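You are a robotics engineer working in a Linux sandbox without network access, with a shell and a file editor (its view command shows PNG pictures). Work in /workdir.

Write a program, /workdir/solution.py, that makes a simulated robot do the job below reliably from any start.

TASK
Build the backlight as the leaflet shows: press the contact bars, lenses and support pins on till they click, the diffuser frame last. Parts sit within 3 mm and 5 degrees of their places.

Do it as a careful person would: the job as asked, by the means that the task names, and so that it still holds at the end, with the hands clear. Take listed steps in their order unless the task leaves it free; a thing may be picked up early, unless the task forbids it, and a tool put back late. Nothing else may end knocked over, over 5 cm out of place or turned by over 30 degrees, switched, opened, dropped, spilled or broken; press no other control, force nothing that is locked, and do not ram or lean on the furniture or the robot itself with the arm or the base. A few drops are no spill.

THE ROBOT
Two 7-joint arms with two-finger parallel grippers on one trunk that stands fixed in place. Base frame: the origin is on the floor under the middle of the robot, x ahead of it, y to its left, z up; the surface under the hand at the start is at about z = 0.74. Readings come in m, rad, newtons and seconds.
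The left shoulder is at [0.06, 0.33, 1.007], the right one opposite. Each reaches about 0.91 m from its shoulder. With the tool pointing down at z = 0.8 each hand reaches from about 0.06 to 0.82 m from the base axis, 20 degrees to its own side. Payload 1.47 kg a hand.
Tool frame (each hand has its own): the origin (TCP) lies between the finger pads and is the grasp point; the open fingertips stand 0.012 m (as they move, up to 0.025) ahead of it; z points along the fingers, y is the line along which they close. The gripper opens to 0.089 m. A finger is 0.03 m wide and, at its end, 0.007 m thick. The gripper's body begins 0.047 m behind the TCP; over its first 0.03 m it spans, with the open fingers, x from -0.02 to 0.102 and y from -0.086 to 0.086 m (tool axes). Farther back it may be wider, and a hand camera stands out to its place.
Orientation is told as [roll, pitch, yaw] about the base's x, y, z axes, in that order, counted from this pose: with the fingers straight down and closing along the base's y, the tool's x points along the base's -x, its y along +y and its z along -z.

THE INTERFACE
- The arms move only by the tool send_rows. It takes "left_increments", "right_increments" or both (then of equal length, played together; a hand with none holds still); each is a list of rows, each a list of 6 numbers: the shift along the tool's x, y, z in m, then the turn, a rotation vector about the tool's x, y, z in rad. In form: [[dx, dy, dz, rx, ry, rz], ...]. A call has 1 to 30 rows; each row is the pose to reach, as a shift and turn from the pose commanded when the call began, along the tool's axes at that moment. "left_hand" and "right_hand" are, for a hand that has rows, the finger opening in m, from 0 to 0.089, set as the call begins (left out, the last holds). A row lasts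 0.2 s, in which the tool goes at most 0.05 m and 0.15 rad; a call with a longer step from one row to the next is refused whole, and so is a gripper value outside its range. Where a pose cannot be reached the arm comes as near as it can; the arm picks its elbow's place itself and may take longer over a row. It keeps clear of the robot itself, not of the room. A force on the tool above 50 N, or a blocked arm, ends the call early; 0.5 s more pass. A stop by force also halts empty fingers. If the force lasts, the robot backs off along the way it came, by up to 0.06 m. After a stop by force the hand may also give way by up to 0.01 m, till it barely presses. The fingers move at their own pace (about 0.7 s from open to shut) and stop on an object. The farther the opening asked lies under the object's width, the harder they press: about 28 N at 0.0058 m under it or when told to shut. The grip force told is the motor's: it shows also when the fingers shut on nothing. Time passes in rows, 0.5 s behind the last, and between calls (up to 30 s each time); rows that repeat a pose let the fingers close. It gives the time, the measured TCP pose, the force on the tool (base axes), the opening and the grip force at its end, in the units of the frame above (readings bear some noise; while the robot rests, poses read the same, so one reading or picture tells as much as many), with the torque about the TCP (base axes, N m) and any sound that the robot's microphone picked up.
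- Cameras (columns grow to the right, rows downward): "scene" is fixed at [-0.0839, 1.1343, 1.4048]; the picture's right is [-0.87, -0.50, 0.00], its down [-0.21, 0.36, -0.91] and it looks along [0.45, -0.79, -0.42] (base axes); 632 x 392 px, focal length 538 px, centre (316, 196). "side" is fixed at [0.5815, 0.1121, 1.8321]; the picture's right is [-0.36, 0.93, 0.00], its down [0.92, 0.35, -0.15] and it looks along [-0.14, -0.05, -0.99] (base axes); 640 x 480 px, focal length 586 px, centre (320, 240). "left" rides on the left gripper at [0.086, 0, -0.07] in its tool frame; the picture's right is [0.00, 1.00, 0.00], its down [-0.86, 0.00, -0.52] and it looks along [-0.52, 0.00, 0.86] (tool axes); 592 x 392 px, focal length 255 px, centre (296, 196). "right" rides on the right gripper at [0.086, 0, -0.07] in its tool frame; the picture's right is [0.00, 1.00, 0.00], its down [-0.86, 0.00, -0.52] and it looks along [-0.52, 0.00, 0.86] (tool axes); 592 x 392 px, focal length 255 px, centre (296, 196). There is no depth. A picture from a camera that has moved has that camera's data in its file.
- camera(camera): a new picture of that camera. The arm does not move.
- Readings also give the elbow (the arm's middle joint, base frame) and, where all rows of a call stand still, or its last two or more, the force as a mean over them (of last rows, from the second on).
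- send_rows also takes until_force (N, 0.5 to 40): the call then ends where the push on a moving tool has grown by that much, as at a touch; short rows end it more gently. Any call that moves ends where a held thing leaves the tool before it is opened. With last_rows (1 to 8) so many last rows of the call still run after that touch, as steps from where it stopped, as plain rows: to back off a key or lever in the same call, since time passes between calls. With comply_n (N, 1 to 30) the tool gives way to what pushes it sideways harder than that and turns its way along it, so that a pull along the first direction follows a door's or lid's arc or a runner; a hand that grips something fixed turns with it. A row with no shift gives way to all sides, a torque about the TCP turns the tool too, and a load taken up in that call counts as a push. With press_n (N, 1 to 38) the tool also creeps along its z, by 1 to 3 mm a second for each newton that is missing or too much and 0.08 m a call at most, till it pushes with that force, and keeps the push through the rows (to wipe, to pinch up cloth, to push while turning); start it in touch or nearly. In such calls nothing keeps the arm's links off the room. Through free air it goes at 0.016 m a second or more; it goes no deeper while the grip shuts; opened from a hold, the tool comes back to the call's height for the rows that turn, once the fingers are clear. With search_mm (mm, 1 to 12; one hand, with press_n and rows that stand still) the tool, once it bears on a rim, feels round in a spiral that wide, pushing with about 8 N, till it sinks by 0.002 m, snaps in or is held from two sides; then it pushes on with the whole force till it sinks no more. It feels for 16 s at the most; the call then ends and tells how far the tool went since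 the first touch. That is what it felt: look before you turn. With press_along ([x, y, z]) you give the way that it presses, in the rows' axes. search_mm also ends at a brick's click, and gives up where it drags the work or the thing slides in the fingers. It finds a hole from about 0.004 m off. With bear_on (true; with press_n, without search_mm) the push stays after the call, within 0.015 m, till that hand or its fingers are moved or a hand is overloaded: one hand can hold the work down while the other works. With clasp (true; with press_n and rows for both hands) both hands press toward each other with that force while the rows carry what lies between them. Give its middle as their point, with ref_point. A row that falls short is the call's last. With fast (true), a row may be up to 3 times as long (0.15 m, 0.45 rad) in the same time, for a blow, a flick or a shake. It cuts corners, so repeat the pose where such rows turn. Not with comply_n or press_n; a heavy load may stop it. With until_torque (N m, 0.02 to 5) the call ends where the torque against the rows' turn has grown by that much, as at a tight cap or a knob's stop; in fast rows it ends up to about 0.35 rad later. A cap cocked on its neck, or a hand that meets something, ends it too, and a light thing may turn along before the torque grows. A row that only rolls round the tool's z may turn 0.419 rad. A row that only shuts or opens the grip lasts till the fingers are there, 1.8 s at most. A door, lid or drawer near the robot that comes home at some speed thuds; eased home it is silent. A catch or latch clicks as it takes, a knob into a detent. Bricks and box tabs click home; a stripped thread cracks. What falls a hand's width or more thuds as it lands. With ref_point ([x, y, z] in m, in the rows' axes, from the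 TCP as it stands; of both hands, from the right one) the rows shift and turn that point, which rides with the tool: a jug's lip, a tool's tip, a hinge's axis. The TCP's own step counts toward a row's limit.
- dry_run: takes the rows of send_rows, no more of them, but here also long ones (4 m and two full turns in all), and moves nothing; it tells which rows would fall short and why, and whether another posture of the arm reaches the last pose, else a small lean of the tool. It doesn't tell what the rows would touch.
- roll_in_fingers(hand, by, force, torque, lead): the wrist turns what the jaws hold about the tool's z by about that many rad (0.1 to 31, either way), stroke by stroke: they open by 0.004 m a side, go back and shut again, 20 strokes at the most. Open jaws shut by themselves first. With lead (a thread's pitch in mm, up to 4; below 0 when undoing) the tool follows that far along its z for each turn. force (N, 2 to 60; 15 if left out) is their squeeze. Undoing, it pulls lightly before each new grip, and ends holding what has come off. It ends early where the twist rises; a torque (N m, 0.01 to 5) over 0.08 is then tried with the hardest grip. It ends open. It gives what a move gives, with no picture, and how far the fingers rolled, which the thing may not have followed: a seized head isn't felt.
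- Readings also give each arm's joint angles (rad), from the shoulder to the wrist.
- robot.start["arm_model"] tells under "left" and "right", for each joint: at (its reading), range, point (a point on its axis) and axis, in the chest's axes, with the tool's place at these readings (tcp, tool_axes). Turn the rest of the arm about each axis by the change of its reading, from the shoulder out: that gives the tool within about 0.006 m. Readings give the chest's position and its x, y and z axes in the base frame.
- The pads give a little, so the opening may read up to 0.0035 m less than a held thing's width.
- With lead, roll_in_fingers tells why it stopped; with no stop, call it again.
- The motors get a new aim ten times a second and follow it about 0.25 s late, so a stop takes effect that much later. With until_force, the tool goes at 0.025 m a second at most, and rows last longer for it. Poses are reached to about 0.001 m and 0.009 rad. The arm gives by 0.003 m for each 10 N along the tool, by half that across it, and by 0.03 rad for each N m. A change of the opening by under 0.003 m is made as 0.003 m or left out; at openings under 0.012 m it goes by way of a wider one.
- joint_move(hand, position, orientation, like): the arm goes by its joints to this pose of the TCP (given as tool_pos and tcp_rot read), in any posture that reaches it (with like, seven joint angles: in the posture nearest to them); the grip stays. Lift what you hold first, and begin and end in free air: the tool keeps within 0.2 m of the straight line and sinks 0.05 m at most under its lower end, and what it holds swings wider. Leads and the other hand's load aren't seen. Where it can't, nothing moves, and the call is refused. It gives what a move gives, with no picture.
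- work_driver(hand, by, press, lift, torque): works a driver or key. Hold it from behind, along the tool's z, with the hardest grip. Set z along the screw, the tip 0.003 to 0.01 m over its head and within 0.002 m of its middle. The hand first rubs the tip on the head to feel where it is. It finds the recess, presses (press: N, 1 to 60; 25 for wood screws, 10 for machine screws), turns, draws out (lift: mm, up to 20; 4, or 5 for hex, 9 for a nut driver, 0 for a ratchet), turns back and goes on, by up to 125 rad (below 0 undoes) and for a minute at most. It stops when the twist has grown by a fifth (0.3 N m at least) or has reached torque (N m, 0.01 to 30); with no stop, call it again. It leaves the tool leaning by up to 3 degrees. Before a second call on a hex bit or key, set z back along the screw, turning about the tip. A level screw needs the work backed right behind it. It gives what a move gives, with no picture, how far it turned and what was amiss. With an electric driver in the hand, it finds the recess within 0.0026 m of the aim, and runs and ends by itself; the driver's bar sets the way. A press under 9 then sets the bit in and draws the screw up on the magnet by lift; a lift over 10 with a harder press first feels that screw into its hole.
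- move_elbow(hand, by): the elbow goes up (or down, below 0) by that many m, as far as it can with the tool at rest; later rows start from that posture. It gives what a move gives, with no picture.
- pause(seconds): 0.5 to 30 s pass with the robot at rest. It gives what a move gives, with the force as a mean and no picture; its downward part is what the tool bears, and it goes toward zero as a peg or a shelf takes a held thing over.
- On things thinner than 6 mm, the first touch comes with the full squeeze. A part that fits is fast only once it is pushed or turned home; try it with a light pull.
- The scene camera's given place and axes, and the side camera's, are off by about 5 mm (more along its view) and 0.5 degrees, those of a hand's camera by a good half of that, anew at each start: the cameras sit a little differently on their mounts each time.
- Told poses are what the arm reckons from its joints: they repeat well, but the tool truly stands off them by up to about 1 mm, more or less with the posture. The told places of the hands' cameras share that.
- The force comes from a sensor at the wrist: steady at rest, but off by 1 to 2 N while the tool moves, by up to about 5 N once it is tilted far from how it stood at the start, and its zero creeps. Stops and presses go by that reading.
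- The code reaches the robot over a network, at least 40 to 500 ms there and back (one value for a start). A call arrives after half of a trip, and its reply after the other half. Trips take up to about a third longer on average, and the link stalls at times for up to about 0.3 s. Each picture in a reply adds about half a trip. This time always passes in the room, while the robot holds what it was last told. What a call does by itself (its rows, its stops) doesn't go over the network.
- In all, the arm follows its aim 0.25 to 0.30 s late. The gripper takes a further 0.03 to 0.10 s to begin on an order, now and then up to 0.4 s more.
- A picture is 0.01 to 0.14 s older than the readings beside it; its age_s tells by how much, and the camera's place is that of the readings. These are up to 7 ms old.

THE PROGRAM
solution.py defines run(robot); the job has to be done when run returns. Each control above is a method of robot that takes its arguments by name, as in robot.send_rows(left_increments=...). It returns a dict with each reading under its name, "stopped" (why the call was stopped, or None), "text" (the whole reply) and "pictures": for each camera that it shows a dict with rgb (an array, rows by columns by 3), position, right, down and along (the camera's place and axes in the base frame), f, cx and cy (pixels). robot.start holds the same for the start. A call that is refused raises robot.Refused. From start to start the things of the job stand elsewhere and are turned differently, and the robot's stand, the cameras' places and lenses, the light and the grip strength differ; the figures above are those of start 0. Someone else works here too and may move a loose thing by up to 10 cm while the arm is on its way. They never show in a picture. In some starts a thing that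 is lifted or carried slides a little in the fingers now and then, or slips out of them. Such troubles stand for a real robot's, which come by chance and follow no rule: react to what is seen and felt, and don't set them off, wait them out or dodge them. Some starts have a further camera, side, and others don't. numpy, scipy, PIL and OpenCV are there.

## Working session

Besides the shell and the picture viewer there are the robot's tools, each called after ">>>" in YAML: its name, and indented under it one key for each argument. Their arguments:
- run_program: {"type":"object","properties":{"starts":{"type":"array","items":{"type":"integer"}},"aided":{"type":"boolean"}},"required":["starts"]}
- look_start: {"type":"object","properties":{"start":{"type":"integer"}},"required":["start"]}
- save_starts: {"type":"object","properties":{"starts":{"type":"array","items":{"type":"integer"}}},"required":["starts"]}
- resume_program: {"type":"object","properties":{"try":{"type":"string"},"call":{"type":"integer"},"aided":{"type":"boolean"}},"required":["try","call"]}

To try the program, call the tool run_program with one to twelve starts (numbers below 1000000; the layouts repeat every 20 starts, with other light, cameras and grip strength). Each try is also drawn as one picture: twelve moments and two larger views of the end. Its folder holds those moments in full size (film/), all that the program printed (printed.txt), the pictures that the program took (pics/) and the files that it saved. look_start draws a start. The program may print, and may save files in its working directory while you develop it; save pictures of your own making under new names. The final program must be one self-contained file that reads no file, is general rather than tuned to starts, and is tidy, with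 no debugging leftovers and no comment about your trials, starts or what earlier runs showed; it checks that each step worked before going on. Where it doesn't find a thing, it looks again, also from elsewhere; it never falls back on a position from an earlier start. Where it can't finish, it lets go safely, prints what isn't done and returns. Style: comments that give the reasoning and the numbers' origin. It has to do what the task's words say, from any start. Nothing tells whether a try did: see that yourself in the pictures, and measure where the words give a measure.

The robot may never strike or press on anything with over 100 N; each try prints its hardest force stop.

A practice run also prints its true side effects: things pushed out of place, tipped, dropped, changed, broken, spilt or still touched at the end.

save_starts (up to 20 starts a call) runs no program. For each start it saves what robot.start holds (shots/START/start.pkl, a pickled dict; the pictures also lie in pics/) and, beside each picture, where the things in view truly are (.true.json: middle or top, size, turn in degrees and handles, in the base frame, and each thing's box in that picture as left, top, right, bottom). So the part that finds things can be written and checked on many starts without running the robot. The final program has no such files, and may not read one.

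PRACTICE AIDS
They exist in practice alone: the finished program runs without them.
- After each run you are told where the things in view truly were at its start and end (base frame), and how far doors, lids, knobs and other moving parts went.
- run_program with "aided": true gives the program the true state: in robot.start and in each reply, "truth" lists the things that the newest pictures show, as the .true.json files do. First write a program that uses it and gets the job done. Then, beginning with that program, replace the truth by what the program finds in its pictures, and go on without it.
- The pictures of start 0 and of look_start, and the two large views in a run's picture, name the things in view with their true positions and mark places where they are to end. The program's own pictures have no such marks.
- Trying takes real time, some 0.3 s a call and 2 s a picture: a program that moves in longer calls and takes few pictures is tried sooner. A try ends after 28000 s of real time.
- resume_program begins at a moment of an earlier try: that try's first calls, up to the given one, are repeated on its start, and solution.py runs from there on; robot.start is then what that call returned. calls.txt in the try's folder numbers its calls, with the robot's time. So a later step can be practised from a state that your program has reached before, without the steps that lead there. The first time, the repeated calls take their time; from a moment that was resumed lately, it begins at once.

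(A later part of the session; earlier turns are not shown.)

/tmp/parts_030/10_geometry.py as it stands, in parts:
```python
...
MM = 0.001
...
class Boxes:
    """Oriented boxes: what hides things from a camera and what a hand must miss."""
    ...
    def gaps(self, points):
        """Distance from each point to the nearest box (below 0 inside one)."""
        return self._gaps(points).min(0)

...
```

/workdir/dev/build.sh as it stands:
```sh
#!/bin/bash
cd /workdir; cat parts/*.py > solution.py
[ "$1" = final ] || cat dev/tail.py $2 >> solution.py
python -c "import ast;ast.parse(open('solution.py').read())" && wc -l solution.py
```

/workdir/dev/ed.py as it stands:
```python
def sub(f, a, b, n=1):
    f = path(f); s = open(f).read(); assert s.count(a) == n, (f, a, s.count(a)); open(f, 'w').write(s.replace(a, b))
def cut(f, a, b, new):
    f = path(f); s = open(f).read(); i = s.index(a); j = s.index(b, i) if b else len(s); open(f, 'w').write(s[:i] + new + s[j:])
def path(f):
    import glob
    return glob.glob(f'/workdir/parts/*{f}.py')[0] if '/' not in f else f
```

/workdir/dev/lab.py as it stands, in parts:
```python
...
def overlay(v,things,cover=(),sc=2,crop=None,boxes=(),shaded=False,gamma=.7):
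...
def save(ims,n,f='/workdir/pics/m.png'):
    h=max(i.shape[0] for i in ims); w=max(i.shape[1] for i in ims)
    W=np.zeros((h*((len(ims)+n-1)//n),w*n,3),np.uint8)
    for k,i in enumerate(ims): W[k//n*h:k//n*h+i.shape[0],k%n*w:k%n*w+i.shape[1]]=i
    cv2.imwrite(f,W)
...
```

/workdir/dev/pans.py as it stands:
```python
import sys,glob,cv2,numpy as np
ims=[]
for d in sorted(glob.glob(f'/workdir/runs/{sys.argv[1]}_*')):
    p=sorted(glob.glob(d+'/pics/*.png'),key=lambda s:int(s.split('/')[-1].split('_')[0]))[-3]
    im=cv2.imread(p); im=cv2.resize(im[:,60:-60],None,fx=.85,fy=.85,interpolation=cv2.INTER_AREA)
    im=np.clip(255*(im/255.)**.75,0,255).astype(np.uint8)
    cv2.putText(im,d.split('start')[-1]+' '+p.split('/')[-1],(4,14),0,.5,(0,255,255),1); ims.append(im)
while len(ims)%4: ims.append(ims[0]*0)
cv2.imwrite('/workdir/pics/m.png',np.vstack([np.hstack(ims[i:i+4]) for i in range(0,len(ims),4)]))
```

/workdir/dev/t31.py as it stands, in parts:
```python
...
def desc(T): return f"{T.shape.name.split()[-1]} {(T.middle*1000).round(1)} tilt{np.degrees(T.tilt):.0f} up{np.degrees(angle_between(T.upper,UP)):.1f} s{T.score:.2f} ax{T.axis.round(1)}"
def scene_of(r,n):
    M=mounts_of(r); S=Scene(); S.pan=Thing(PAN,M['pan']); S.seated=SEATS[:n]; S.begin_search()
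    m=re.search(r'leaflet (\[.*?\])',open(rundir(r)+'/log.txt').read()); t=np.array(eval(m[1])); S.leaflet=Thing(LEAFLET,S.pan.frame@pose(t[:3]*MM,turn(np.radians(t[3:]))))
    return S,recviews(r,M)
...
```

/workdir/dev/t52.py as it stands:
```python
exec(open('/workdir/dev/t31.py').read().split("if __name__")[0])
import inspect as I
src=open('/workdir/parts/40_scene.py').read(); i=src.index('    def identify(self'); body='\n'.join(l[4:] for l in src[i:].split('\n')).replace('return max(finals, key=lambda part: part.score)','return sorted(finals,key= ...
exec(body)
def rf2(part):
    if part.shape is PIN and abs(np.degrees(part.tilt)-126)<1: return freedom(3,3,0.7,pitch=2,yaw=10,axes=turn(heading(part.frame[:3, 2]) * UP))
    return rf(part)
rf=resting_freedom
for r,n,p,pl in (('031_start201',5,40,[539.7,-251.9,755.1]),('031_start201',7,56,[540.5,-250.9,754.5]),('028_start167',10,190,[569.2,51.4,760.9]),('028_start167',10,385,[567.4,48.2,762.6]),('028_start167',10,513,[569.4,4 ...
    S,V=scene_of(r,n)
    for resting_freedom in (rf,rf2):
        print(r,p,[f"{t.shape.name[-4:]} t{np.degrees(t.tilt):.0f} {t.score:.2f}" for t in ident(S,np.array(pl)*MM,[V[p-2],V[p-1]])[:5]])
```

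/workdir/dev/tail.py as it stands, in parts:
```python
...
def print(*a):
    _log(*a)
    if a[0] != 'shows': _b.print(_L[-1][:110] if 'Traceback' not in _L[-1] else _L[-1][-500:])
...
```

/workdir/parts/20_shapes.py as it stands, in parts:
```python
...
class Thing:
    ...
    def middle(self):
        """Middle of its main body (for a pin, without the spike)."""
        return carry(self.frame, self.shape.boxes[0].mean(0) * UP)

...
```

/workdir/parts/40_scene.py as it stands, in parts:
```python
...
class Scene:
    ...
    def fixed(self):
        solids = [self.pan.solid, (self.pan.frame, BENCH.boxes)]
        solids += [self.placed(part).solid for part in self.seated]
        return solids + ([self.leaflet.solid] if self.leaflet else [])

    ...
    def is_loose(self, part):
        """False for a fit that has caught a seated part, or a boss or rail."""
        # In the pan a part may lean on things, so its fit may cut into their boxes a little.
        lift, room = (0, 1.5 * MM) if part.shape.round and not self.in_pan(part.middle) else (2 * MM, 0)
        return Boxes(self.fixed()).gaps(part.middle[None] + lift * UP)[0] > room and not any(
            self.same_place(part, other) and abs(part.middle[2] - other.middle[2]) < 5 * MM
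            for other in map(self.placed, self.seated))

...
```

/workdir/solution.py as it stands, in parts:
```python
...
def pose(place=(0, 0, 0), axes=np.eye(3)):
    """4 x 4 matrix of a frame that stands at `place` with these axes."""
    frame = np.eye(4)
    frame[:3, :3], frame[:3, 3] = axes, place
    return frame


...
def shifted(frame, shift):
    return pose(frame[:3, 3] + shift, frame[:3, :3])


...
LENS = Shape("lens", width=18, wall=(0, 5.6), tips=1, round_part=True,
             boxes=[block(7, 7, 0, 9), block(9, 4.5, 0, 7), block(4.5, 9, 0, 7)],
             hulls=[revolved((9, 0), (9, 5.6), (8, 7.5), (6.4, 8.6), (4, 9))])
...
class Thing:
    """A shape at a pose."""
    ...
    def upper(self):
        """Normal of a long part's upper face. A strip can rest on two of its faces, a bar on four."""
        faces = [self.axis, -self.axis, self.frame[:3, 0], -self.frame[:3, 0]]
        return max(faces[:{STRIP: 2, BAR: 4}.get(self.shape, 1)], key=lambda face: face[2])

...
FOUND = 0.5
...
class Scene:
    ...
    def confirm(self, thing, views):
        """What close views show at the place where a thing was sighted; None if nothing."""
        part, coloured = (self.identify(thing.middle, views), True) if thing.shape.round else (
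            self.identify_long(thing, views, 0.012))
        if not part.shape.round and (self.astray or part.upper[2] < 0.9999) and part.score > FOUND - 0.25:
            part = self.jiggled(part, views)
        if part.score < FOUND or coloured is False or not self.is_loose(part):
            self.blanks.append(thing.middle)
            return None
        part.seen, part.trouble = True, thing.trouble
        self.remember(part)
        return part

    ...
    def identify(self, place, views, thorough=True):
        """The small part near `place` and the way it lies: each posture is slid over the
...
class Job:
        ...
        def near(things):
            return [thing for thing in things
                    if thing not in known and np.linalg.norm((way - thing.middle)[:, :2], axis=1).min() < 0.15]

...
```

```bash
cd /workdir; cp -r parts /tmp/parts_034; for d in runs/034_*; do echo -n "${d:14} $(grep -c 'heard:.*snap' $d/log.txt)/$(grep -c 'heard:.*pop' $d/log.txt) $(grep -o 'heard: [a-z, ]*' $d/log.txt | grep -v snap | sort | uniq -c | tr '\n' ' '); "; done; echo; grep -A14 "refit True frame" runs/034_start313/log.txt | cut -c1-150 | head -32; echo; grep "confirm\|Setback\|plan " runs/034_start317/log.txt | sed -n '13,70p' | sed 's/ h[-0-9.]*//g; s/ grip .*//' | cut -c1-110
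```

```text
310 11/0 ; 311 11/0 ; 312 11/0 ; 313 11/0 ; 314 11/0 ; 315 12/1       1 heard: pop  ; 316 11/0 ; 317 11/0 ; 318 11/0 ; 319 11/0 ; 
[431 p70 745s]   refit True frame [531.3, 138.2, 762.7] t0 h0.3 
[433 p70 750s]     send_rows  touch [461.0, 138.1, 786.1] [0.1, 0.0, 0.4]
[436 p70 754s]   picked [-0.2, 70.2, 37.7, 127.3, 127.3, 0.0] w 0.008
[438 p71 757s]   held s0.96 [0.5, 70.2, 38.1, 126.9, 126.7, -1.1]  pan [522.1, -144.4, 750.4, 0.0, 0.0, 0.2]
[439 p71 758s]   lower from [516.8, -139.1, 791.5]
[441 p71 764s] Setback: the frame doesn't meet the pan's wall.
[443 p71 769s]   lower from [531.6, 138.6, 770.1]
[444 p71 773s]     send_rows  touch [461.3, 137.7, 788.0] [0.4, -0.1, -0.1]
[453 p73 784s] confirm frame [531.5, 138.5, 761.4] t1 h0.3 -> frame [531.5, 144.0, 762.1] t0 h0.3 s0.71 
[459 p74 795s]   plan right seat [0, 0] open17 grip [461.0, 144.0, 789.0] yaw-90 lean0 release [452.0, -145.0, 808.0] yaw-90 lean0
[460 p75 795s]   refit True frame [531.5, 144.8, 762.4] t0 h0.3 
[464 p75 802s]     send_rows  touch [461.3, 144.2, 786.1] [0.2, -0.3, 0.3]
[467 p75 806s]   picked [0.1, 70.2, 36.9, -127.3, -127.3, -0.0] w 0.008
[469 p76 809s]   held s0.99 [-0.4, 70.3, 36.2, 127.2, 127.3, -0.1]  pan [522.4, -144.8, 750.6, 0.0, 0.0, 0.1]
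[470 p76 810s]   lower from [516.9, -139.4, 792.0]
[472 p76 815s]     send_rows  touch [444.8, -144.3, 814.4] [0.4, 0.8, -2.6]
[474 p76 818s]     send_rows  touch [451.0, -144.0, 814.7] [0.7, 0.0, -1.9]
[476 p76 821s]   lower from [523.0, -145.6, 774.7]
[477 p76 823s]     send_rows  touch [452.9, -144.8, 808.3] [0.5, 0.0, -0.1]
[483 p76 835s]     send_rows  touch [522.8, -144.8, 806.4] [0.6, 0.1, 0.3]
[484 p76 838s]     send_rows {'press_n': 25} heard: snap [522.1, -144.5, 804.8] [-1.5, -0.1, 24.0]
[486 p76 841s] SEATED frame [522.4, -144.8, 781.6] t0 h0.1 
[489 p76 846s] The backlight is built.
[489 p76 846s] cpu {'t': 846, 'calibrate': 9, 'take_in': 91, 'get_ready': 32, 'confirm': 9, 'choose': 3, 'refit': 0, 'lower': 0, 'pick': 1, 'fit_held'

[195 p35 358s]   plan right seat [7.5, 0.0] open27
[222 p39 396s] confirm lens [473.8, -352.5, 753.5] t0 -> lens [472.5, -350.2, 754.5] t0 s0.76 
[226 p39 407s]   plan right seat [0, 0] open27
[252 p43 445s] confirm lens [551.4, -343.7, 753.5] t0 -> lens [549.5, -341.1, 755.0] t0 s0.75 
[256 p43 457s]   plan right seat [0, 0] open27
[284 p47 500s] confirm lens [322.8, -338.8, 753.6] t0 -> pin [327.9, -333.6, 756.6] t90 s0.81 
[292 p49 515s] confirm lens [525.9, -404.3, 753.9] t180 -> lens [527.6, -405.0, 754.1] t0 s0.77 
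[296 p49 524s]   plan right seat [0, 0] open27
[323 p53 563s] confirm pin [402.9, -311.7, 753.7] t0 -> pin [402.6, -310.3, 754.3] t0 s0.78 
[331 p55 582s] confirm pin [568.6, -484.2, 748.1] t126 -> lens [569.8, -480.7, 748.7] t55 s0.71 
[331 p55 582s]   plan None
[341 p55 603s] Setback: no
[349 p57 614s] confirm lens [555.3, -495.5, 748.7] t55 -> lens [562.3, -486.7, 749.1] t86 s0.64 
[381 p57 650s]   plan None
[389 p57 667s] Setback: no
[397 p59 677s] confirm lens [548.5, -501.5, 749.1] t86 -> lens [557.0, -500.1, 744.0] t180 s0.92 
[401 p59 693s]   plan right prop [-11, -6] open27
[429 p62 736s] confirm lens [316.9, -186.5, 761.3] t109 -> None 
[450 p67 774s] confirm pin [400.3, 85.6, 756.2] t90 -> None 
[458 p69 789s] confirm pin [321.0, -19.3, 756.2] t90 -> None 
[466 p71 806s] confirm pin [567.7, 270.0, 757.7] t126 -> None 
[474 p73 821s] confirm pin [552.7, 290.2, 756.4] t90 -> pin [553.1, 283.5, 756.3] t90 s0.61 
[482 p75 836s] confirm pin [563.5, 104.3, 756.4] t90 -> None 
[490 p77 853s] confirm lens [552.8, 105.6, 758.5] t87 -> None 
[504 p81 873s] confirm pin [681.3, 104.9, 746.4] t90 -> None 
[512 p83 886s] confirm pin [612.6, -397.3, 746.4] t90 -> None 
[520 p85 905s] confirm pin [726.8, -341.2, 746.4] t90 -> None 
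[527 p87 916s] confirm lens [590.4, -285.0, 749.6] t65 -> None 
[535 p89 934s] confirm lens [573.8, 147.8, 753.9] t180 -> None 
[543 p91 948s] confirm pin [590.1, 225.2, 746.4] t90 -> None 
[551 p93 962s] confirm pin [557.3, 257.4, 756.7] t90 -> lens [553.0, 264.2, 757.4] t88 s0.78 
[551 p93 962s]   plan None
[558 p95 976s] confirm frame [483.2, 192.5, 760.5] t0 -> frame [483.4, 192.6, 760.6] t0 s0.85 
[558 p95 976s] Setback: no
[565 p97 989s] confirm lens [553.0, 264.2, 757.4] t88 -> pin [552.4, 270.5, 756.4] t90 s0.71 
[578 p100 1010s] confirm pin [526.9, 46.7, 756.3] t90 -> None 
[586 p102 1024s] confirm pin [567.0, 124.8, 753.9] t0 -> None 
[594 p104 1039s] confirm pin [369.0, -23.3, 753.8] t0 -> None 
[604 p106 1057s] confirm lens [317.3, -176.2, 759.6] t63 -> lens [317.2, -175.2, 758.5] t90 s0.70 
[608 p106 1072s]   plan right relay [7.5, 0.0] open27
[627 p109 1098s] confirm lens [312.0, -65.1, 758.5] t91 -> lens [312.1, -64.4, 759.3] t91 s0.74 
[631 p109 1111s]   plan right stand [-11, -6] open27
[651 p112 1142s] confirm lens [311.8, 24.1, 757.4] t25 -> lens [311.6, 22.4, 754.5] t0 s0.78 
[655 p112 1152s]   plan right seat [0, 0] open27
[664 p113 1164s] Setback: the right arm was stopped in row 10 (rightand): theeld thing left the tool; the comm
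[679 p117 1186s] confirm lens [373.6, -49.5, 753.8] t0 -> lens [375.7, -50.4, 753.9] t0 s0.69 
[687 p119 1206s] confirm lens [375.7, -50.4, 753.9] t0 -> lens [375.9, -50.2, 754.3] t0 s0.70 
[691 p119 1221s]   plan right seat [11, 0] open23
[715 p123 1259s] confirm pin [402.6, -310.3, 754.3] t0 -> pin [402.5, -310.3, 754.5] t0 s0.79 
[719 p123 1271s]   plan right seat [0, 0] open23
[742 p127 1308s] confirm pin [327.9, -333.6, 756.6] t90 -> pin [327.8, -333.7, 757.0] t90 s0.85 
[746 p127 1322s]   plan right stand [-11, 0] open23
[768 p130 1352s] confirm pin [311.4, -124.9, 757.7] t30 -> pin [311.8, -121.4, 754.5] t0 s0.87 
[772 p130 1362s]   plan right seat [0, 0] open23
[794 p134 1395s] confirm frame [483.4, 192.6, 760.6] t0 -> frame [483.4, 192.3, 760.6] t0 s0.85 
[802 p135 1411s]   plan left seat [0, 0] open17
[834 p137 1463s] cpu {'t': 1463, 'calibrate': 9, 'take_in': 200, 'get_ready': 33, 'confirm': 30, 'choose': 23,
```

```bash
cd /workdir; grep -B7 -A9 "heard: pop" runs/034_start315/log.txt | grep -v "lower from" | cut -c1-170; cat > /tmp/t.py <<'EOF'
exec(open('/workdir/dev/t52.py').read().split("def rf2")[0])
r='034_start317'; S,V=scene_of(r,9); vs=[V[60],V[61]]
ts=ident(S,np.array([316.9,-186.5,761.3])*MM,vs)
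for t in ts[:4]: print(desc(t),S.is_loose(t),Boxes(S.fixed()).gaps(t.middle[None])*1000)
ts2=ident(S,np.array([317.2,-175.2,758.5])*MM,vs)
for t in ts2[:3]: print(desc(t),S.is_loose(t),Boxes(S.fixed()).gaps(t.middle[None])*1000)
ims=[overlay(v,[ts2[0]],sc=4,crop=([.317,-.18,.758],40)) for v in vs]+[overlay(V[k],[],sc=4,crop=([.553,.264,.757],40)) for k in (91,92)]
save(ims,4)
EOF
python /tmp/t.py; sed -n '/^\[401 /,/^\[429 /p' runs/034_start317/log.txt | cut -c1-150
```

```text
[127 p26 284s]   refit True bar [279.1, 274.3, 755.7] t0 h-89.8 
[130 p26 291s]     send_rows  touch [283.2, 275.3, 777.4] [0.1, 0.2, 0.5]
[133 p26 296s]   picked [0.9, 0.0, 29.9, -121.0, -121.0, 12.7] w 0.016
[135 p27 302s]   held s0.77 [0.6, 0.0, 30.7, -121.1, -121.2, 12.2]  pan [422.3, -43.9, 750.5, 0.0, 0.0, 0.2]
[137 p27 307s]     send_rows  touch [427.7, -126.1, 796.4] [0.2, 0.2, -0.1]
[138 p27 310s]     send_rows {'press_n': 21} heard: snap [428.0, -126.7, 791.2] [-1.4, 1.8, 20.5]
[139 p27 312s]     send_rows {'press_n': 1} heard: pop [426.3, -125.6, 791.0] [2.3, -4.7, -0.1]
[140 p27 314s]     send_rows {'press_n': 12, 'search_mm': 3} the left tool went since the first touch: [0.0006, -0.0005, 0.0003] | heard: snap | stopped in row 6 (left ha
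[143 p27 319s] SEATED bar [422.6, -126.9, 768.0] t0 h90.2 
[153 p29 336s] confirm lens [423.4, -245.3, 754.4] t0 h0.0 -> lens [423.2, -244.9, 755.1] t0 h0.0 s0.63 
[157 p29 352s]   plan right seat [0, 0] open27 grip [423.0, -245.0, 777.0] yaw-270 lean0 release [455.0, 4.0, 789.0] yaw-240 lean0
[158 p30 352s]   refit True lens [423.1, -244.8, 755.0] t0 h0.0 
[160 p30 358s]     send_rows  touch [423.2, -244.8, 775.3] [-0.5, -0.2, 0.5]
[163 p30 363s]   picked [0.3, 0.0, 25.9, 127.5, -127.1, 0.0] w 0.018
[165 p31 368s]   held s0.63 [-0.4, -0.0, 25.9, 127.5, -127.1, -0.0]  pan [422.7, -44.2, 750.3, 0.0, 0.0, -0.1]
pin [ 319.6 -177.5  757.3] tilt90 up90.0 s0.39 ax[-1.   0.3  0. ] True [7.4]
lens [ 316.9 -177.8  759.7] tilt78 up78.2 s0.34 ax[ 0.2 -1.   0.2] True [9.78]
pin [ 319.8 -177.6  757. ] tilt90 up90.0 s0.33 ax[-1.  0.  0.] True [7.07]
lens [ 321.3 -179.8  753.8] tilt0 up0.0 s0.29 ax[0. 0. 1.] True [3.86]
lens [ 316.7 -174.9  759.4] tilt93 up93.3 s0.71 ax[ 0.   1.  -0.1] True [9.47]
lens [ 316.7 -174.9  759.4] tilt93 up92.9 s0.71 ax[ 0.   1.  -0.1] True [9.48]
lens [ 317.  -175.8  760.6] tilt87 up87.3 s0.47 ax[-0. -1.  0.] True [10.75]
[401 p59 693s]   plan right prop [-11, -6] open27 grip [560.0, -513.0, 767.0] yaw-255 lean-6 release [317.0, -188.0, 778.0] yaw-90 lean65
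[402 p60 693s]   refit True lens [557.1, -500.2, 744.1] t180 h180.0 
[404 p60 697s]     send_rows  touch [560.7, -513.1, 766.2] [-0.3, 0.3, 0.0]
[407 p60 701s]   picked [-11.4, 0.0, 19.5, 5.5, 4.2, 104.9] w 0.0176
[412 p60 711s]   lower from [316.8, -174.5, 771.5]
[413 p60 713s]     send_rows  touch [316.9, -187.6, 781.3] [-0.6, 0.2, -0.1]
[429 p62 736s] confirm lens [316.9, -186.5, 761.3] t109 h89.9 -> None 
```

View /workdir/pics/m.png

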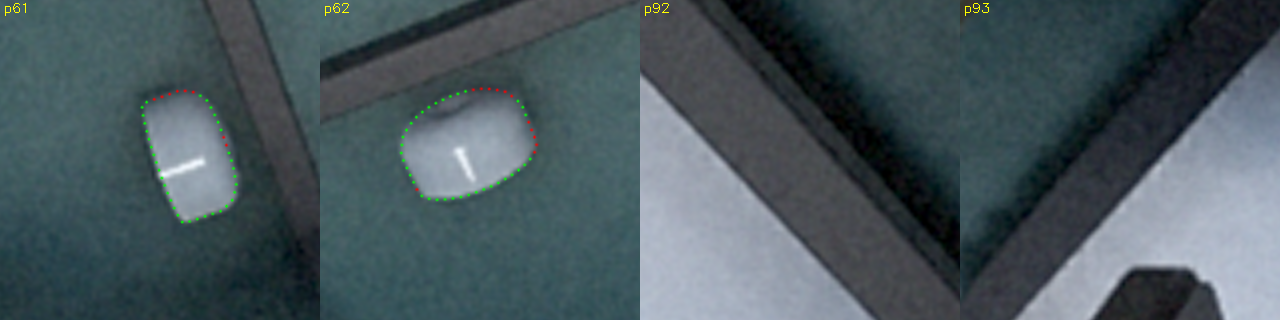

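```bash
cd /workdir; cat > /tmp/e.py <<'EOF'
exec(open('/workdir/dev/ed.py').read())
sub('scene', '''        if not part.shape.round and (self.astray or part.upper[2] < 0.9999) and part.score > FOUND - 0.25:
''', '''        # A part that was just let go must be near. If it has rolled a little, the best fit leads to it.
        if part.shape.round and thing.fresh and part.score < FOUND:
            part = self.identify(part.middle, views)
        if not part.shape.round and (self.astray or part.upper[2] < 0.9999) and part.score > FOUND - 0.25:
''')
EOF
python /tmp/e.py; cat > /tmp/t.py <<'EOF'
exec(open('/workdir/dev/t31.py').read().split("if __name__")[0])
S,V=scene_of('034_start317',9); t=Thing(LENS,pose()); t.frame=shifted(t.frame,np.array([316.9,-186.5,761.3])*MM-t.middle); t.fresh=True
p=S.confirm(t,[V[60],V[61]]); print(p and desc(p))
EOF
python /tmp/t.py; dev/build.sh final; awk 'length>120' solution.py | wc -l; python -m pyflakes solution.py 2>&1 | head; grep -n -i "trial\|practice\|truth\|debug\|open(\|pickle\|earlier run\|start [0-9]\|TODO\|layout" solution.py; grep -c "print(" solution.py; grep -n "^\s*#\|  # " solution.py | sed 's/^[0-9]*:\s*//; s/^[^#]*  # /# /' | cut -c1-125 | grep -v "^# ---" | head -150
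```

```text
lens [ 316.7 -174.9  759.4] tilt93 up93.4 s0.71 ax[ 0.   1.  -0.1]
2575 solution.py
0
python3.13: No module named pyflakes
5
# The last 1.5 mm of a ray don't count, or a thing would hide its own edges.
# How an edge looks: its inner side is brighter or darker, it is a thin dark line, or it is
# any change of colour (a part between the fingers is in their shadow).
# The pan's frame: origin under its middle on the board, x away from the robot, y along it.
# What is fixed round the pan, in its frame: table, board, the board's two back walls, the
# brackets of the pan's nest and the rails that the strips come on.
# The room's wall stands 0.26 m to the right of the board; hand and elbow stay 5 cm off it.
# The leaflet's frame: origin in the middle of its lower edge, z out of the page, x up the page.
# A loose part's frame: origin in the middle of its underside, z up when it stands upright.
# Edges that show while a flat face (given by its normal) is turned to the camera: the crease at
# its rim and, on a bar, the copper stripe and the holes.
# A lens on its back shows little but its underside: its upright wall is as dark as the board.
# A lens or pin that leans less than this is taken as standing upright.
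# whether it has been looked at closely, or only sighted
# whether the robot has just put it there
# how often no grip was found for it
# how well it fitted the picture
# The seats in the pan's frame, in the order of the leaflet's steps.
# Which of these boxes are the fingers, which the rest, and which show in the hand's pictures.
# Slope of brightness (its share a pixel) from which on an edge counts as clear; the cameras'
# grain makes about a fifth of this.
# A change of colour along the edge belongs to some other edge that crosses it.
# Of two edges in reach the nearer one wins, unless it is much weaker.
# A few samples fit anything, so they count as if there were 25 at least.
# Change of the picture position along the normal for a shift of the point.
# Cauchy weights drop samples that caught some other edge; neighbouring samples
# err alike, so each counts as if it were 1 px unsure.
# The table is at about 0.74 m and the board is 10 mm thick; the fit of the pan corrects this.
# Where a part may be, in the pan's frame (mm): the board and a hand's width round it.
# Least support for a fit to count. True things get 0.6 to 0.95, chance fits stay under 0.45.
# From up to this far a pin is 11 px wide, enough to be noticed.
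# First guesses come from patterns laid over a top view: a rectangle that stands out from the
# band round it. A pattern has weights for brightness, yellowness and greenness, the rectangle's
# half width and half length, and from how far to how far out the band runs (mm). A second
# pattern is for a part that has fallen: it looks for the LEDs of a strip in the white pan, and
# for the plain grey body of a bar on its side.
# It has to stand out both ways, which a long edge or wall doesn't.
# Lenses and pins are about twice as light as the board or the table round them.
# A highlight bleaches the copper.
# things in the pan's frame
# things in the base frame
# places where a part could lie, in the base frame
# for each, how much it is worth a look: 0 once it has been seen
# sightings too weak to count, for when nothing better is left
# places where a part was sighted but a close look showed none
# whether a part has fallen or is missing: it may lie anywhere, and anyhow
# In the pan a part may lean on things, so its fit may cut into their boxes a little.
# The pan and the leaflet
# A search could slide it along edges that leave one direction open, so none is made first.
# Not seen: keep clear of all the places where it could stand.
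# Loose parts
# What shows in several pictures is more likely to be there.
# Its place is unsure, so what lies under its outer 3 mm doesn't count.
# A level pose on the floor is the surer one, if it fits nearly as well.
# White on white, it fits nearly as well one LED further on.
# Beside a wall it may have been put on top of it by mistake; else one try will do.
# The table's front edge, just before the board, would bring many false guesses.
# A piece of it fits in more ways than one.
# A part that was just let go must be near. If it has rolled a little, the best fit leads to it.
# A strip's LEDs give its scale, and with that its distance.
# The lesser curvature is high on a blob but not on a line or an edge.
# The hand camera in the tool frame, as the robot's description gives it.
# added to its told places, so that they agree with the other arm's
# rows count from the commanded pose, which no reading tells
# the camera in the tool frame
# the thing in the fingers, in the tool frame
# the opening with which they first held it
# the tool's pose at which it would lie where it came from
# catches heard to take during its calls, less those that popped out again
# What the arm can reach
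# An arm that points more than about 65 degrees to the other side meets the trunk.
# A row may turn 0.15 rad.
# Moving
# 20 rows turn less than half a turn, beyond which a rotation vector is ambiguous.
# The arm lags, so the last pose is given twice.
# The arm moves in steps of about 1 mm, so a full correction would overshoot.
# The commanded pose now lies on the rows' line, as far along as the tool got.
# Height over a grip from which the hand looks once more and comes straight down.
# Let go at up to this tilt, a part drops onto its underside: its centre of mass is well inside
# the rim, which it passes at 54 degrees for a pin and 65 for a lens.
# Two hands that hold a bar this far (mm) from its middle have 16 mm between their bodies.
# A part is dragged with one finger; this far open, the other one is outside the pan's wall.
# The picture reaches 1.16 and 0.77 to the sides of the camera's axis; its rim doesn't count.
# Where to look from
# The gain is first taken to be all that is near, and corrected when it matters.
# How to grip
# The frame is taken by the bezel of a long side. A bar is pressed home by its middle.
# In a narrow place the fingers may get only at its spike, 1.5 mm over its foot.
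# By a wall it has to be taken as it comes, at two points that friction can hold.
# The lower corner of the fingertips comes to the height `low`.
# The pads end 1.7 mm before the fingertips; their sides' last 2.5 mm don't count.
# Where to let go
# Beside the pan it keeps 16 mm off the wall, and it comes in well between the bars.
# The part lags behind, and stays longest under a finger that goes along its width.
# The fingers come straight down, or as nearly so as keeps the part between them.
# They must be able to shut on it, too.
# Grips that differ only in yaw have the same releases, so a few of them will do.
# Height over its seat at which a held part is measured; the posts are 13 mm high.
# Height over its seat at which a part that is off its place rests on a post, LED or stud.
# A strip finds its posts from about 1.3 mm off. If it doesn't, it is tried this far (mm, in the
# pan's frame) from where the picture puts it.
# where the camera last stood in the search
# grips that didn't get their part
# the seats whose part is known to be home
# whether the pan has to be looked for again
# whether the part was put back because it didn't show in the fingers
# Getting about
# Looking
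# Each arm's reckoning has an error of its own. The pan, which both have now measured,
# tells how far they differ.
# The copper tells which way a bar on its side is turned.
# Strips come in front of the pan, lenses and pins to its right, the rest to its left.
# Handling
# It may have been moved while the arm was on its way.
# Heights from the arm's joints are off by up to 1.5 mm, so a floor that is near is felt for.
# Closing has centred the part between the pads and squared it to them.
# A small part that hardly shows may have ridden up between the fingers, so it is taken anew.
# If it then shows no better, the light is poor and the grip itself has to tell where it is.
# A search that ends far off has found the seat's edge, where a push would pry.
# These slopes keep the neighbouring corners 3 mm over the rim.
# What seems to be in the way may have been sighted wrongly.
# A strong hunch is worth a close look at once, a weak one when the rest has been seen.
```

>>> run_program:
  starts: [1000,1002,1003,1008,1010,1011,1013,1016,1018,1019]

```text
start 1000: the program ran to its end; ended at 1149 s after 566 calls; force stops 0; side effects: none; picture: runs/035_start1000/film.png
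truly, at the start (base frame, m): led strip middle [0.406, 0.055, 0.761], turned -90.0 degrees; led strip middle [0.454, 0.055, 0.761], turned -90.0 degrees; led lens middle [0.573, -0.145, 0.754], turned -90.0 degrees; led lens middle [0.573, -0.2, 0.754], turned -90.0 degrees; led lens middle [0.702, -0.208, 0.744], turned 15.0 degrees; led lens middle [0.459, -0.13, 0.754], turned 9.0 degrees; led lens middle [0.424, -0.24, 0.754], turned 147.0 degrees; led lens middle [0.628, -0.255, 0.754], turned -90.0 degrees; support pin middle [0.503, -0.16, 0.759], turned -90.0 degrees; contact bar middle [0.43, 0.375, 0.755], turned -90.0 degrees; support pin middle [0.665, -0.278, 0.757], turned 21.0 degrees; contact bar middle [0.43, 0.305, 0.755], turned -90.0 degrees; diffuser frame middle [0.583, 0.343, 0.761], turned -90.0 degrees; backlight pan middle [0.573, 0.055, 0.764], turned -90.0 degrees; backlight work board middle [0.528, 0.075, 0.766], turned -90.0 degrees; backlight leaflet middle [0.824, 0.046, 0.873], turned -84.0 degrees
truly, at the end (base frame, m): led strip middle [0.54, 0.054, 0.762], turned -90.0 degrees; led strip middle [0.606, 0.054, 0.762], turned -90.0 degrees; led lens middle [0.606, 0.102, 0.766], turned -30.0 degrees; led lens middle [0.605, 0.006, 0.766], turned -75.0 degrees; led lens middle [0.539, 0.006, 0.766], turned 45.0 degrees; led lens middle [0.54, 0.102, 0.766], turned 25.0 degrees; led lens middle [0.54, 0.054, 0.766], turned 178.0 degrees; led lens middle [0.606, 0.054, 0.766], turned -60.0 degrees; support pin middle [0.573, 0.078, 0.769], turned -103.0 degrees; contact bar middle [0.573, -0.029, 0.767], turned -90.0 degrees; support pin middle [0.573, 0.03, 0.769], turned -112.0 degrees; contact bar middle [0.573, 0.137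, 0.767], turned -90.0 degrees; diffuser frame middle [0.573, 0.054, 0.781], turned -90.0 degrees
Setback: the right arm was stopped in row 9 (right hand): the held thing left the tool; the commanded pose is now the measured one.
Setback: the right arm was stopped in row 6 (right hand): the held thing left the tool; the commanded pose is now the measured one.
The backlight is built.

start 1002: the program ran to its end; ended at 767 s after 430 calls; force stops 0; side effects: none; picture: runs/035_start1002/film.png
truly, at the start (base frame, m): led strip middle [0.356, -0.045, 0.761], turned -90.0 degrees; led strip middle [0.404, -0.045, 0.761], turned -90.0 degrees; led lens middle [0.523, -0.245, 0.754], turned -90.0 degrees; led lens middle [0.523, -0.3, 0.754], turned -90.0 degrees; led lens middle [0.724, -0.373, 0.744], turned 62.0 degrees; led lens middle [0.377, -0.177, 0.754], turned 36.0 degrees; led lens middle [0.337, -0.286, 0.754], turned -161.0 degrees; led lens middle [0.578, -0.355, 0.754], turned -90.0 degrees; support pin middle [0.453, -0.26, 0.759], turned -90.0 degrees; contact bar middle [0.38, 0.275, 0.755], turned -90.0 degrees; support pin middle [0.605, -0.457, 0.747], turned 60.0 degrees; contact bar middle [0.35, 0.163, 0.755], turned -90.0 degrees; diffuser frame middle [0.533, 0.243, 0.761], turned -90.0 degrees; backlight work board middle [0.478, -0.025, 0.766], turned -90.0 degrees; backlight pan middle [0.523, -0.045, 0.764], turned -90.0 degrees; backlight leaflet middle [0.778, -0.017, 0.873], turned -88.0 degrees
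truly, at the end (base frame, m): led strip middle [0.49, -0.046, 0.762], turned -90.0 degrees; led strip middle [0.556, -0.046, 0.762], turned -90.0 degrees; led lens middle [0.556, 0.002, 0.766], turned -60.0 degrees; led lens middle [0.49, 0.002, 0.766], turned -60.0 degrees; led lens middle [0.49, -0.094, 0.766], turned 92.0 degrees; led lens middle [0.556, -0.046, 0.766], turned 36.0 degrees; led lens middle [0.556, -0.094, 0.766], turned -146.0 degrees; led lens middle [0.49, -0.046, 0.766], turned -60.0 degrees; support pin middle [0.523, -0.022, 0.769], turned -91.0 degrees; contact bar middle [0.523, -0.129, 0.767], turned -90.0 degrees; support pin middle [0.523, -0.07, 0.769], turned 66.0 degrees; contact bar middle [0.523, 0.037, 0.767], turned -90.0 degrees; diffuser frame middle [0.523, -0.046, 0.781], turned -90.0 degrees
The backlight is built.

start 1003: the program ran to its end; ended at 908 s after 471 calls; force stops 0; side effects: none; picture: runs/035_start1003/film.png
truly, at the start (base frame, m): led strip middle [0.306, -0.095, 0.761], turned -90.0 degrees; led strip middle [0.354, -0.095, 0.761], turned -90.0 degrees; led lens middle [0.473, -0.295, 0.754], turned -90.0 degrees; led lens middle [0.473, -0.35, 0.754], turned -90.0 degrees; led lens middle [0.563, -0.351, 0.754], turned 88.0 degrees; led lens middle [0.317, -0.316, 0.754], turned 131.0 degrees; led lens middle [0.563, -0.469, 0.754], turned -27.0 degrees; led lens middle [0.528, -0.405, 0.754], turned -90.0 degrees; support pin middle [0.403, -0.31, 0.759], turned -90.0 degrees; contact bar middle [0.33, 0.225, 0.755], turned -90.0 degrees; support pin middle [0.434, -0.339, 0.757], turned 39.0 degrees; contact bar middle [0.33, 0.155, 0.755], turned -90.0 degrees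; diffuser frame middle [0.483, 0.193, 0.761], turned -90.0 degrees; backlight work board middle [0.428, -0.075, 0.766], turned -90.0 degrees; backlight pan middle [0.473, -0.095, 0.764], turned -90.0 degrees; backlight leaflet middle [0.737, -0.059, 0.873], turned -84.0 degrees
truly, at the end (base frame, m): led strip middle [0.44, -0.096, 0.762], turned -90.0 degrees; led strip middle [0.506, -0.096, 0.762], turned -90.0 degrees; led lens middle [0.506, -0.048, 0.766], turned -60.0 degrees; led lens middle [0.506, -0.144, 0.766], turned -63.0 degrees; led lens middle [0.44, -0.048, 0.766], turned 178.0 degrees; led lens middle [0.44, -0.096, 0.766], turned 161.0 degrees; led lens middle [0.44, -0.144, 0.766], turned -147.0 degrees; led lens middle [0.506, -0.096, 0.766], turned -60.0 degrees; support pin middle [0.473, -0.12, 0.769], turned -89.0 degrees; contact bar middle [0.473, -0.179, 0.767], turned -90.0 degrees; support pin middle [0.473, -0.072, 0.769], turned -92.0 degrees; contact bar middle [0.473, -0.013, 0.767], turned -90.0 degrees; diffuser frame middle [0.473, -0.096, 0.781], turned -90.0 degrees; backlight pan middle [0.473, -0.096, 0.764], turned -90.0 degrees; backlight work board middle [0.428, -0.075, 0.766], turned -90.0 degrees
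The backlight is built.

start 1008: the program ran to its end; ended at 829 s after 453 calls; force stops 0; side effects: none; picture: runs/035_start1008/film.png
truly, at the start (base frame, m): led strip middle [0.456, -0.095, 0.761], turned -90.0 degrees; led strip middle [0.504, -0.095, 0.761], turned -90.0 degrees; led lens middle [0.623, -0.295, 0.754], turned -90.0 degrees; led lens middle [0.623, -0.35, 0.754], turned -90.0 degrees; led lens middle [0.475, -0.35, 0.754], turned 108.0 degrees; led lens middle [0.757, -0.184, 0.744], turned -26.0 degrees; led lens middle [0.678, -0.35, 0.754], turned -90.0 degrees; led lens middle [0.678, -0.405, 0.754], turned -90.0 degrees; support pin middle [0.553, -0.31, 0.759], turned -90.0 degrees; contact bar middle [0.48, 0.225, 0.755], turned -90.0 degrees; support pin middle [0.466, -0.41, 0.757], turned -158.0 degrees; contact bar middle [0.483, 0.124, 0.755], turned 99.0 degrees; diffuser frame middle [0.633, 0.193, 0.761], turned -90.0 degrees; backlight pan middle [0.623, -0.095, 0.764], turned -90.0 degrees; backlight work board middle [0.578, -0.075, 0.766], turned -90.0 degrees; backlight leaflet middle [0.892, -0.077, 0.873], turned -93.0 degrees
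truly, at the end (base frame, m): led strip middle [0.589, -0.096, 0.762], turned -90.0 degrees; led strip middle [0.655, -0.096, 0.762], turned -90.0 degrees; led lens middle [0.655, -0.144, 0.766], turned -75.0 degrees; led lens middle [0.655, -0.048, 0.766], turned -60.0 degrees; led lens middle [0.589, -0.096, 0.766], turned 138.0 degrees; led lens middle [0.589, -0.048, 0.766], turned -99.0 degrees; led lens middle [0.655, -0.096, 0.766], turned -60.0 degrees; led lens middle [0.589, -0.144, 0.766], turned -60.0 degrees; support pin middle [0.622, -0.072, 0.769], turned -90.0 degrees; contact bar middle [0.622, -0.179, 0.767], turned -91.0 degrees; contact bar middle [0.622, -0.013, 0.767], turned 90.0 degrees; diffuser frame middle [0.622, -0.096, 0.781], turned -90.0 degrees
The backlight is built.

start 1010: the program ran to its end; ended at 862 s after 502 calls; force stops 0; side effects: none; picture: runs/035_start1010/film.png
truly, at the start (base frame, m): led strip middle [0.306, -0.095, 0.761], turned -90.0 degrees; led strip middle [0.354, -0.095, 0.761], turned -90.0 degrees; led lens middle [0.473, -0.295, 0.754], turned -90.0 degrees; led lens middle [0.473, -0.35, 0.754], turned -90.0 degrees; led lens middle [0.341, -0.389, 0.754], turned -138.0 degrees; led lens middle [0.437, -0.289, 0.754], turned -34.0 degrees; led lens middle [0.564, -0.375, 0.754], turned 180.0 degrees; led lens middle [0.528, -0.405, 0.754], turned -90.0 degrees; support pin middle [0.403, -0.31, 0.759], turned -90.0 degrees; contact bar middle [0.33, 0.225, 0.755], turned -90.0 degrees; support pin middle [0.403, -0.38, 0.759], turned -90.0 degrees; contact bar middle [0.33, 0.155, 0.755], turned -90.0 degrees; diffuser frame middle [0.483, 0.193, 0.761], turned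 -90.0 degrees; backlight pan middle [0.473, -0.095, 0.764], turned -90.0 degrees; backlight work board middle [0.428, -0.075, 0.766], turned -90.0 degrees; backlight leaflet middle [0.739, -0.012, 0.873], turned -81.0 degrees
truly, at the end (base frame, m): led strip middle [0.44, -0.096, 0.762], turned -90.0 degrees; led strip middle [0.506, -0.096, 0.762], turned -90.0 degrees; led lens middle [0.44, -0.096, 0.766], turned -60.0 degrees; led lens middle [0.44, -0.048, 0.766], turned -60.0 degrees; led lens middle [0.506, -0.048, 0.766], turned -108.0 degrees; led lens middle [0.506, -0.096, 0.766], turned -19.0 degrees; led lens middle [0.506, -0.144, 0.766], turned 150.0 degrees; led lens middle [0.44, -0.144, 0.766], turned -34.0 degrees; support pin middle [0.473, -0.12, 0.769], turned -99.0 degrees; contact bar middle [0.473, -0.179, 0.767], turned -90.0 degrees; support pin middle [0.473, -0.072, 0.769], turned -31.0 degrees; contact bar middle [0.473, -0.013, 0.767], turned -90.0 degrees; diffuser frame middle [0.473, -0.096, 0.781], turned -90.0 degrees; backlight pan middle [0.473, -0.096, 0.764], turned -90.0 degrees; backlight work board middle [0.428, -0.075, 0.766], turned -90.0 degrees
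Setback: the right arm was stopped in row 8 (right hand): the held thing left the tool; the commanded pose is now the measured one.
Setback: the right arm was stopped in row 7 (right hand): the held thing left the tool; the commanded pose is now the measured one.
The backlight is built.

start 1011: the program ran to its end; ended at 870 s after 449 calls; force stops 0; side effects: none; picture: runs/035_start1011/film.png
truly, at the start (base frame, m): led strip middle [0.306, -0.045, 0.761], turned -90.0 degrees; led strip middle [0.354, -0.045, 0.761], turned -90.0 degrees; led lens middle [0.473, -0.245, 0.754], turned -90.0 degrees; led lens middle [0.473, -0.3, 0.754], turned -90.0 degrees; led lens middle [0.333, -0.321, 0.754], turned 164.0 degrees; led lens middle [0.571, -0.237, 0.754], turned -18.0 degrees; led lens middle [0.56, -0.405, 0.754], turned 54.0 degrees; led lens middle [0.528, -0.355, 0.754], turned -90.0 degrees; support pin middle [0.403, -0.26, 0.759], turned -90.0 degrees; contact bar middle [0.33, 0.275, 0.755], turned -90.0 degrees; support pin middle [0.403, -0.33, 0.759], turned -90.0 degrees; contact bar middle [0.33, 0.205, 0.755], turned -90.0 degrees; diffuser frame middle [0.483, 0.243, 0.761], turned -90.0 degrees; backlight pan middle [0.473, -0.045, 0.764], turned -90.0 degrees; backlight work board middle [0.428, -0.025, 0.766], turned -90.0 degrees; backlight leaflet middle [0.72, -0.112, 0.873], turned -89.0 degrees
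truly, at the end (base frame, m): led strip middle [0.439, -0.046, 0.762], turned -90.0 degrees; led strip middle [0.505, -0.046, 0.762], turned -90.0 degrees; led lens middle [0.505, -0.046, 0.766], turned -75.0 degrees; led lens middle [0.439, 0.002, 0.766], turned -60.0 degrees; led lens middle [0.439, -0.046, 0.766], turned -165.0 degrees; led lens middle [0.505, 0.002, 0.766], turned -63.0 degrees; led lens middle [0.439, -0.094, 0.766], turned 145.0 degrees; led lens middle [0.505, -0.094, 0.766], turned -60.0 degrees; support pin middle [0.473, -0.022, 0.769], turned -90.0 degrees; contact bar middle [0.473, -0.129, 0.767], turned -90.0 degrees; support pin middle [0.473, -0.07, 0.769], turned -33.0 degrees; contact bar middle [0.472, 0.037, 0.767], turned -90.0 degrees; diffuser frame middle [0.473, -0.046, 0.781], turned -90.0 degrees
The backlight is built.

start 1013: the program ran to its end; ended at 970 s after 557 calls; force stops 0; side effects: none; picture: runs/035_start1013/film.png
truly, at the start (base frame, m): led strip middle [0.356, -0.145, 0.761], turned -90.0 degrees; led strip middle [0.404, -0.145, 0.761], turned -90.0 degrees; led lens middle [0.523, -0.345, 0.754], turned -90.0 degrees; led lens middle [0.523, -0.4, 0.754], turned -90.0 degrees; led lens middle [0.356, -0.448, 0.754], turned -56.0 degrees; led lens middle [0.365, -0.353, 0.754], turned 10.0 degrees; led lens middle [0.611, -0.396, 0.754], turned 134.0 degrees; led lens middle [0.578, -0.455, 0.754], turned -90.0 degrees; support pin middle [0.453, -0.36, 0.759], turned -90.0 degrees; contact bar middle [0.38, 0.175, 0.755], turned -90.0 degrees; support pin middle [0.4, -0.439, 0.757], turned 103.0 degrees; contact bar middle [0.38, 0.105, 0.755], turned -90.0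 degrees; diffuser frame middle [0.533, 0.143, 0.761], turned -90.0 degrees; backlight pan middle [0.523, -0.145, 0.764], turned -90.0 degrees; backlight work board middle [0.478, -0.125, 0.766], turned -90.0 degrees
truly, at the end (base frame, m): led strip middle [0.489, -0.145, 0.762], turned -90.0 degrees; led strip middle [0.555, -0.145, 0.762], turned -90.0 degrees; led lens middle [0.555, -0.193, 0.766], turned -75.0 degrees; led lens middle [0.489, -0.193, 0.766], turned -60.0 degrees; led lens middle [0.489, -0.145, 0.766], turned 40.0 degrees; led lens middle [0.555, -0.145, 0.766], turned 142.0 degrees; led lens middle [0.489, -0.097, 0.766], turned -60.0 degrees; support pin middle [0.523, -0.12, 0.769], turned -87.0 degrees; contact bar middle [0.523, -0.227, 0.767], turned -90.0 degrees; contact bar middle [0.523, -0.061, 0.767], turned -90.0 degrees; diffuser frame middle [0.523, -0.144, 0.781], turned -90.0 degrees; backlight pan middle [0.523, -0.144, 0.764], turned -90.0 degrees; backlight work board middle [0.478, -0.125, 0.766], turned -90.0 degrees
Setback: the fingers closed to 0.0 mm on the contact bar.
Setback: no grip fits the lens where it lies.
Setback: the support pin has slipped out.
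The backlight is built.

start 1016: the program ran to its end; ended at 963 s after 486 calls; force stops 0; side effects: none; picture: runs/035_start1016/film.png
truly, at the start (base frame, m): led strip middle [0.306, -0.095, 0.761], turned -90.0 degrees; led strip middle [0.354, -0.095, 0.761], turned -90.0 degrees; led lens middle [0.473, -0.295, 0.754], turned -90.0 degrees; led lens middle [0.473, -0.35, 0.754], turned -90.0 degrees; led lens middle [0.351, -0.393, 0.754], turned -53.0 degrees; led lens middle [0.584, -0.222, 0.754], turned 46.0 degrees; led lens middle [0.56, -0.37, 0.754], turned 148.0 degrees; led lens middle [0.528, -0.405, 0.754], turned -90.0 degrees; support pin middle [0.403, -0.31, 0.759], turned -90.0 degrees; contact bar middle [0.33, 0.225, 0.755], turned -90.0 degrees; support pin middle [0.317, -0.376, 0.757], turned 57.0 degrees; contact bar middle [0.33, 0.155, 0.755], turned -90.0 degrees; diffuser frame middle [0.483, 0.193, 0.761], turned -90.0 degrees; backlight work board middle [0.428, -0.075, 0.766], turned -90.0 degrees; backlight pan middle [0.473, -0.095, 0.764], turned -90.0 degrees; backlight leaflet middle [0.73, -0.031, 0.873], turned -93.0 degrees
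truly, at the end (base frame, m): led strip middle [0.506, -0.096, 0.762], turned -90.0 degrees; led strip middle [0.439, -0.096, 0.762], turned -90.0 degrees; led lens middle [0.506, -0.096, 0.766], turned -73.0 degrees; led lens middle [0.439, -0.144, 0.766], turned -59.0 degrees; led lens middle [0.506, -0.144, 0.766], turned 61.0 degrees; led lens middle [0.439, -0.048, 0.766], turned -122.0 degrees; led lens middle [0.506, -0.048, 0.766], turned -60.0 degrees; support pin middle [0.472, -0.072, 0.769], turned -91.0 degrees; contact bar middle [0.472, -0.179, 0.767], turned -90.0 degrees; support pin middle [0.472, -0.12, 0.769], turned -85.0 degrees; contact bar middle [0.472, -0.013, 0.767], turned -90.0 degrees; diffuser frame middle [0.472, -0.096, 0.781], turned -90.0 degrees; backlight pan middle [0.472, -0.096, 0.764], turned -90.0 degrees; backlight work board middle [0.428, -0.075, 0.766], turned -90.0 degrees
The backlight is built.

start 1018: the program ran to its end; ended at 956 s after 466 calls; force stops 0; side effects: none; picture: runs/035_start1018/film.png
truly, at the start (base frame, m): led strip middle [0.456, 0.055, 0.761], turned -90.0 degrees; led strip middle [0.504, 0.055, 0.761], turned -90.0 degrees; led lens middle [0.623, -0.145, 0.754], turned -90.0 degrees; led lens middle [0.623, -0.2, 0.754], turned -90.0 degrees; led lens middle [0.716, -0.251, 0.754], turned 92.0 degrees; led lens middle [0.452, -0.107, 0.754], turned -22.0 degrees; led lens middle [0.678, -0.255, 0.754], turned -90.0 degrees; support pin middle [0.553, -0.16, 0.759], turned -90.0 degrees; contact bar middle [0.48, 0.375, 0.755], turned -90.0 degrees; support pin middle [0.436, -0.193, 0.757], turned 133.0 degrees; contact bar middle [0.48, 0.305, 0.755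], turned -90.0 degrees; diffuser frame middle [0.633, 0.343, 0.761], turned -90.0 degrees; backlight pan middle [0.623, 0.055, 0.764], turned -90.0 degrees; backlight work board middle [0.578, 0.075, 0.766], turned -90.0 degrees
truly, at the end (base frame, m): led strip middle [0.59, 0.054, 0.762], turned -90.0 degrees; led strip middle [0.656, 0.054, 0.762], turned -90.0 degrees; led lens middle [0.657, 0.102, 0.766], turned -105.0 degrees; led lens middle [0.656, 0.054, 0.766], turned -75.0 degrees; led lens middle [0.59, 0.054, 0.766], turned 107.0 degrees; led lens middle [0.656, 0.006, 0.766], turned -23.0 degrees; led lens middle [0.59, 0.102, 0.766], turned -61.0 degrees; contact bar middle [0.624, -0.029, 0.767], turned -90.0 degrees; support pin middle [0.624, 0.03, 0.769], turned -78.0 degrees; contact bar middle [0.624, 0.137, 0.767], turned -90.0 degrees; diffuser frame middle [0.624, 0.054, 0.781], turned -90.0 degrees
The backlight is built.

start 1019: the program ran to its end; ended at 909 s after 512 calls; force stops 0; side effects: none; picture: runs/035_start1019/film.png
truly, at the start (base frame, m): led strip middle [0.256, 0.005, 0.761], turned -90.0 degrees; led strip middle [0.304, 0.005, 0.761], turned -90.0 degrees; led lens middle [0.423, -0.195, 0.754], turned -90.0 degrees; led lens middle [0.423, -0.25, 0.754], turned -90.0 degrees; led lens middle [0.516, -0.341, 0.754], turned -3.0 degrees; led lens middle [0.301, -0.176, 0.754], turned -100.0 degrees; led lens middle [0.505, -0.228, 0.754], turned 125.0 degrees; led lens middle [0.478, -0.305, 0.754], turned -90.0 degrees; support pin middle [0.353, -0.21, 0.759], turned -90.0 degrees; contact bar middle [0.288, 0.397, 0.755], turned 97.0 degrees; contact bar middle [0.28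, 0.255, 0.755], turned -90.0 degrees; diffuser frame middle [0.433, 0.293, 0.761], turned -90.0 degrees; backlight pan middle [0.423, 0.005, 0.764], turned -90.0 degrees; backlight leaflet middle [0.69, -0.024, 0.873], turned -89.0 degrees; backlight work board middle [0.378, 0.025, 0.766], turned -90.0 degrees
truly, at the end (base frame, m): led strip middle [0.39, 0.004, 0.762], turned -90.0 degrees; led strip middle [0.456, 0.004, 0.762], turned -90.0 degrees; led lens middle [0.456, 0.004, 0.766], turned -75.0 degrees; led lens middle [0.39, -0.044, 0.766], turned -60.0 degrees; led lens middle [0.39, 0.052, 0.766], turned 87.0 degrees; led lens middle [0.456, 0.052, 0.766], turned -85.0 degrees; led lens middle [0.456, -0.044, 0.766], turned 94.0 degrees; led lens middle [0.39, 0.004, 0.766], turned -45.0 degrees; support pin middle [0.423, 0.029, 0.769], turned -90.0 degrees; contact bar middle [0.423, -0.078, 0.767], turned 90.0 degrees; contact bar middle [0.423, 0.088, 0.767], turned -90.0 degrees; diffuser frame middle [0.423, 0.005, 0.781], turned -90.0 degrees
The backlight is built.
```

```bash
cd /workdir; python dev/pans.py 035; cmp solution.py runs/035_start1013/solution.py && echo same
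```

```text
same
```

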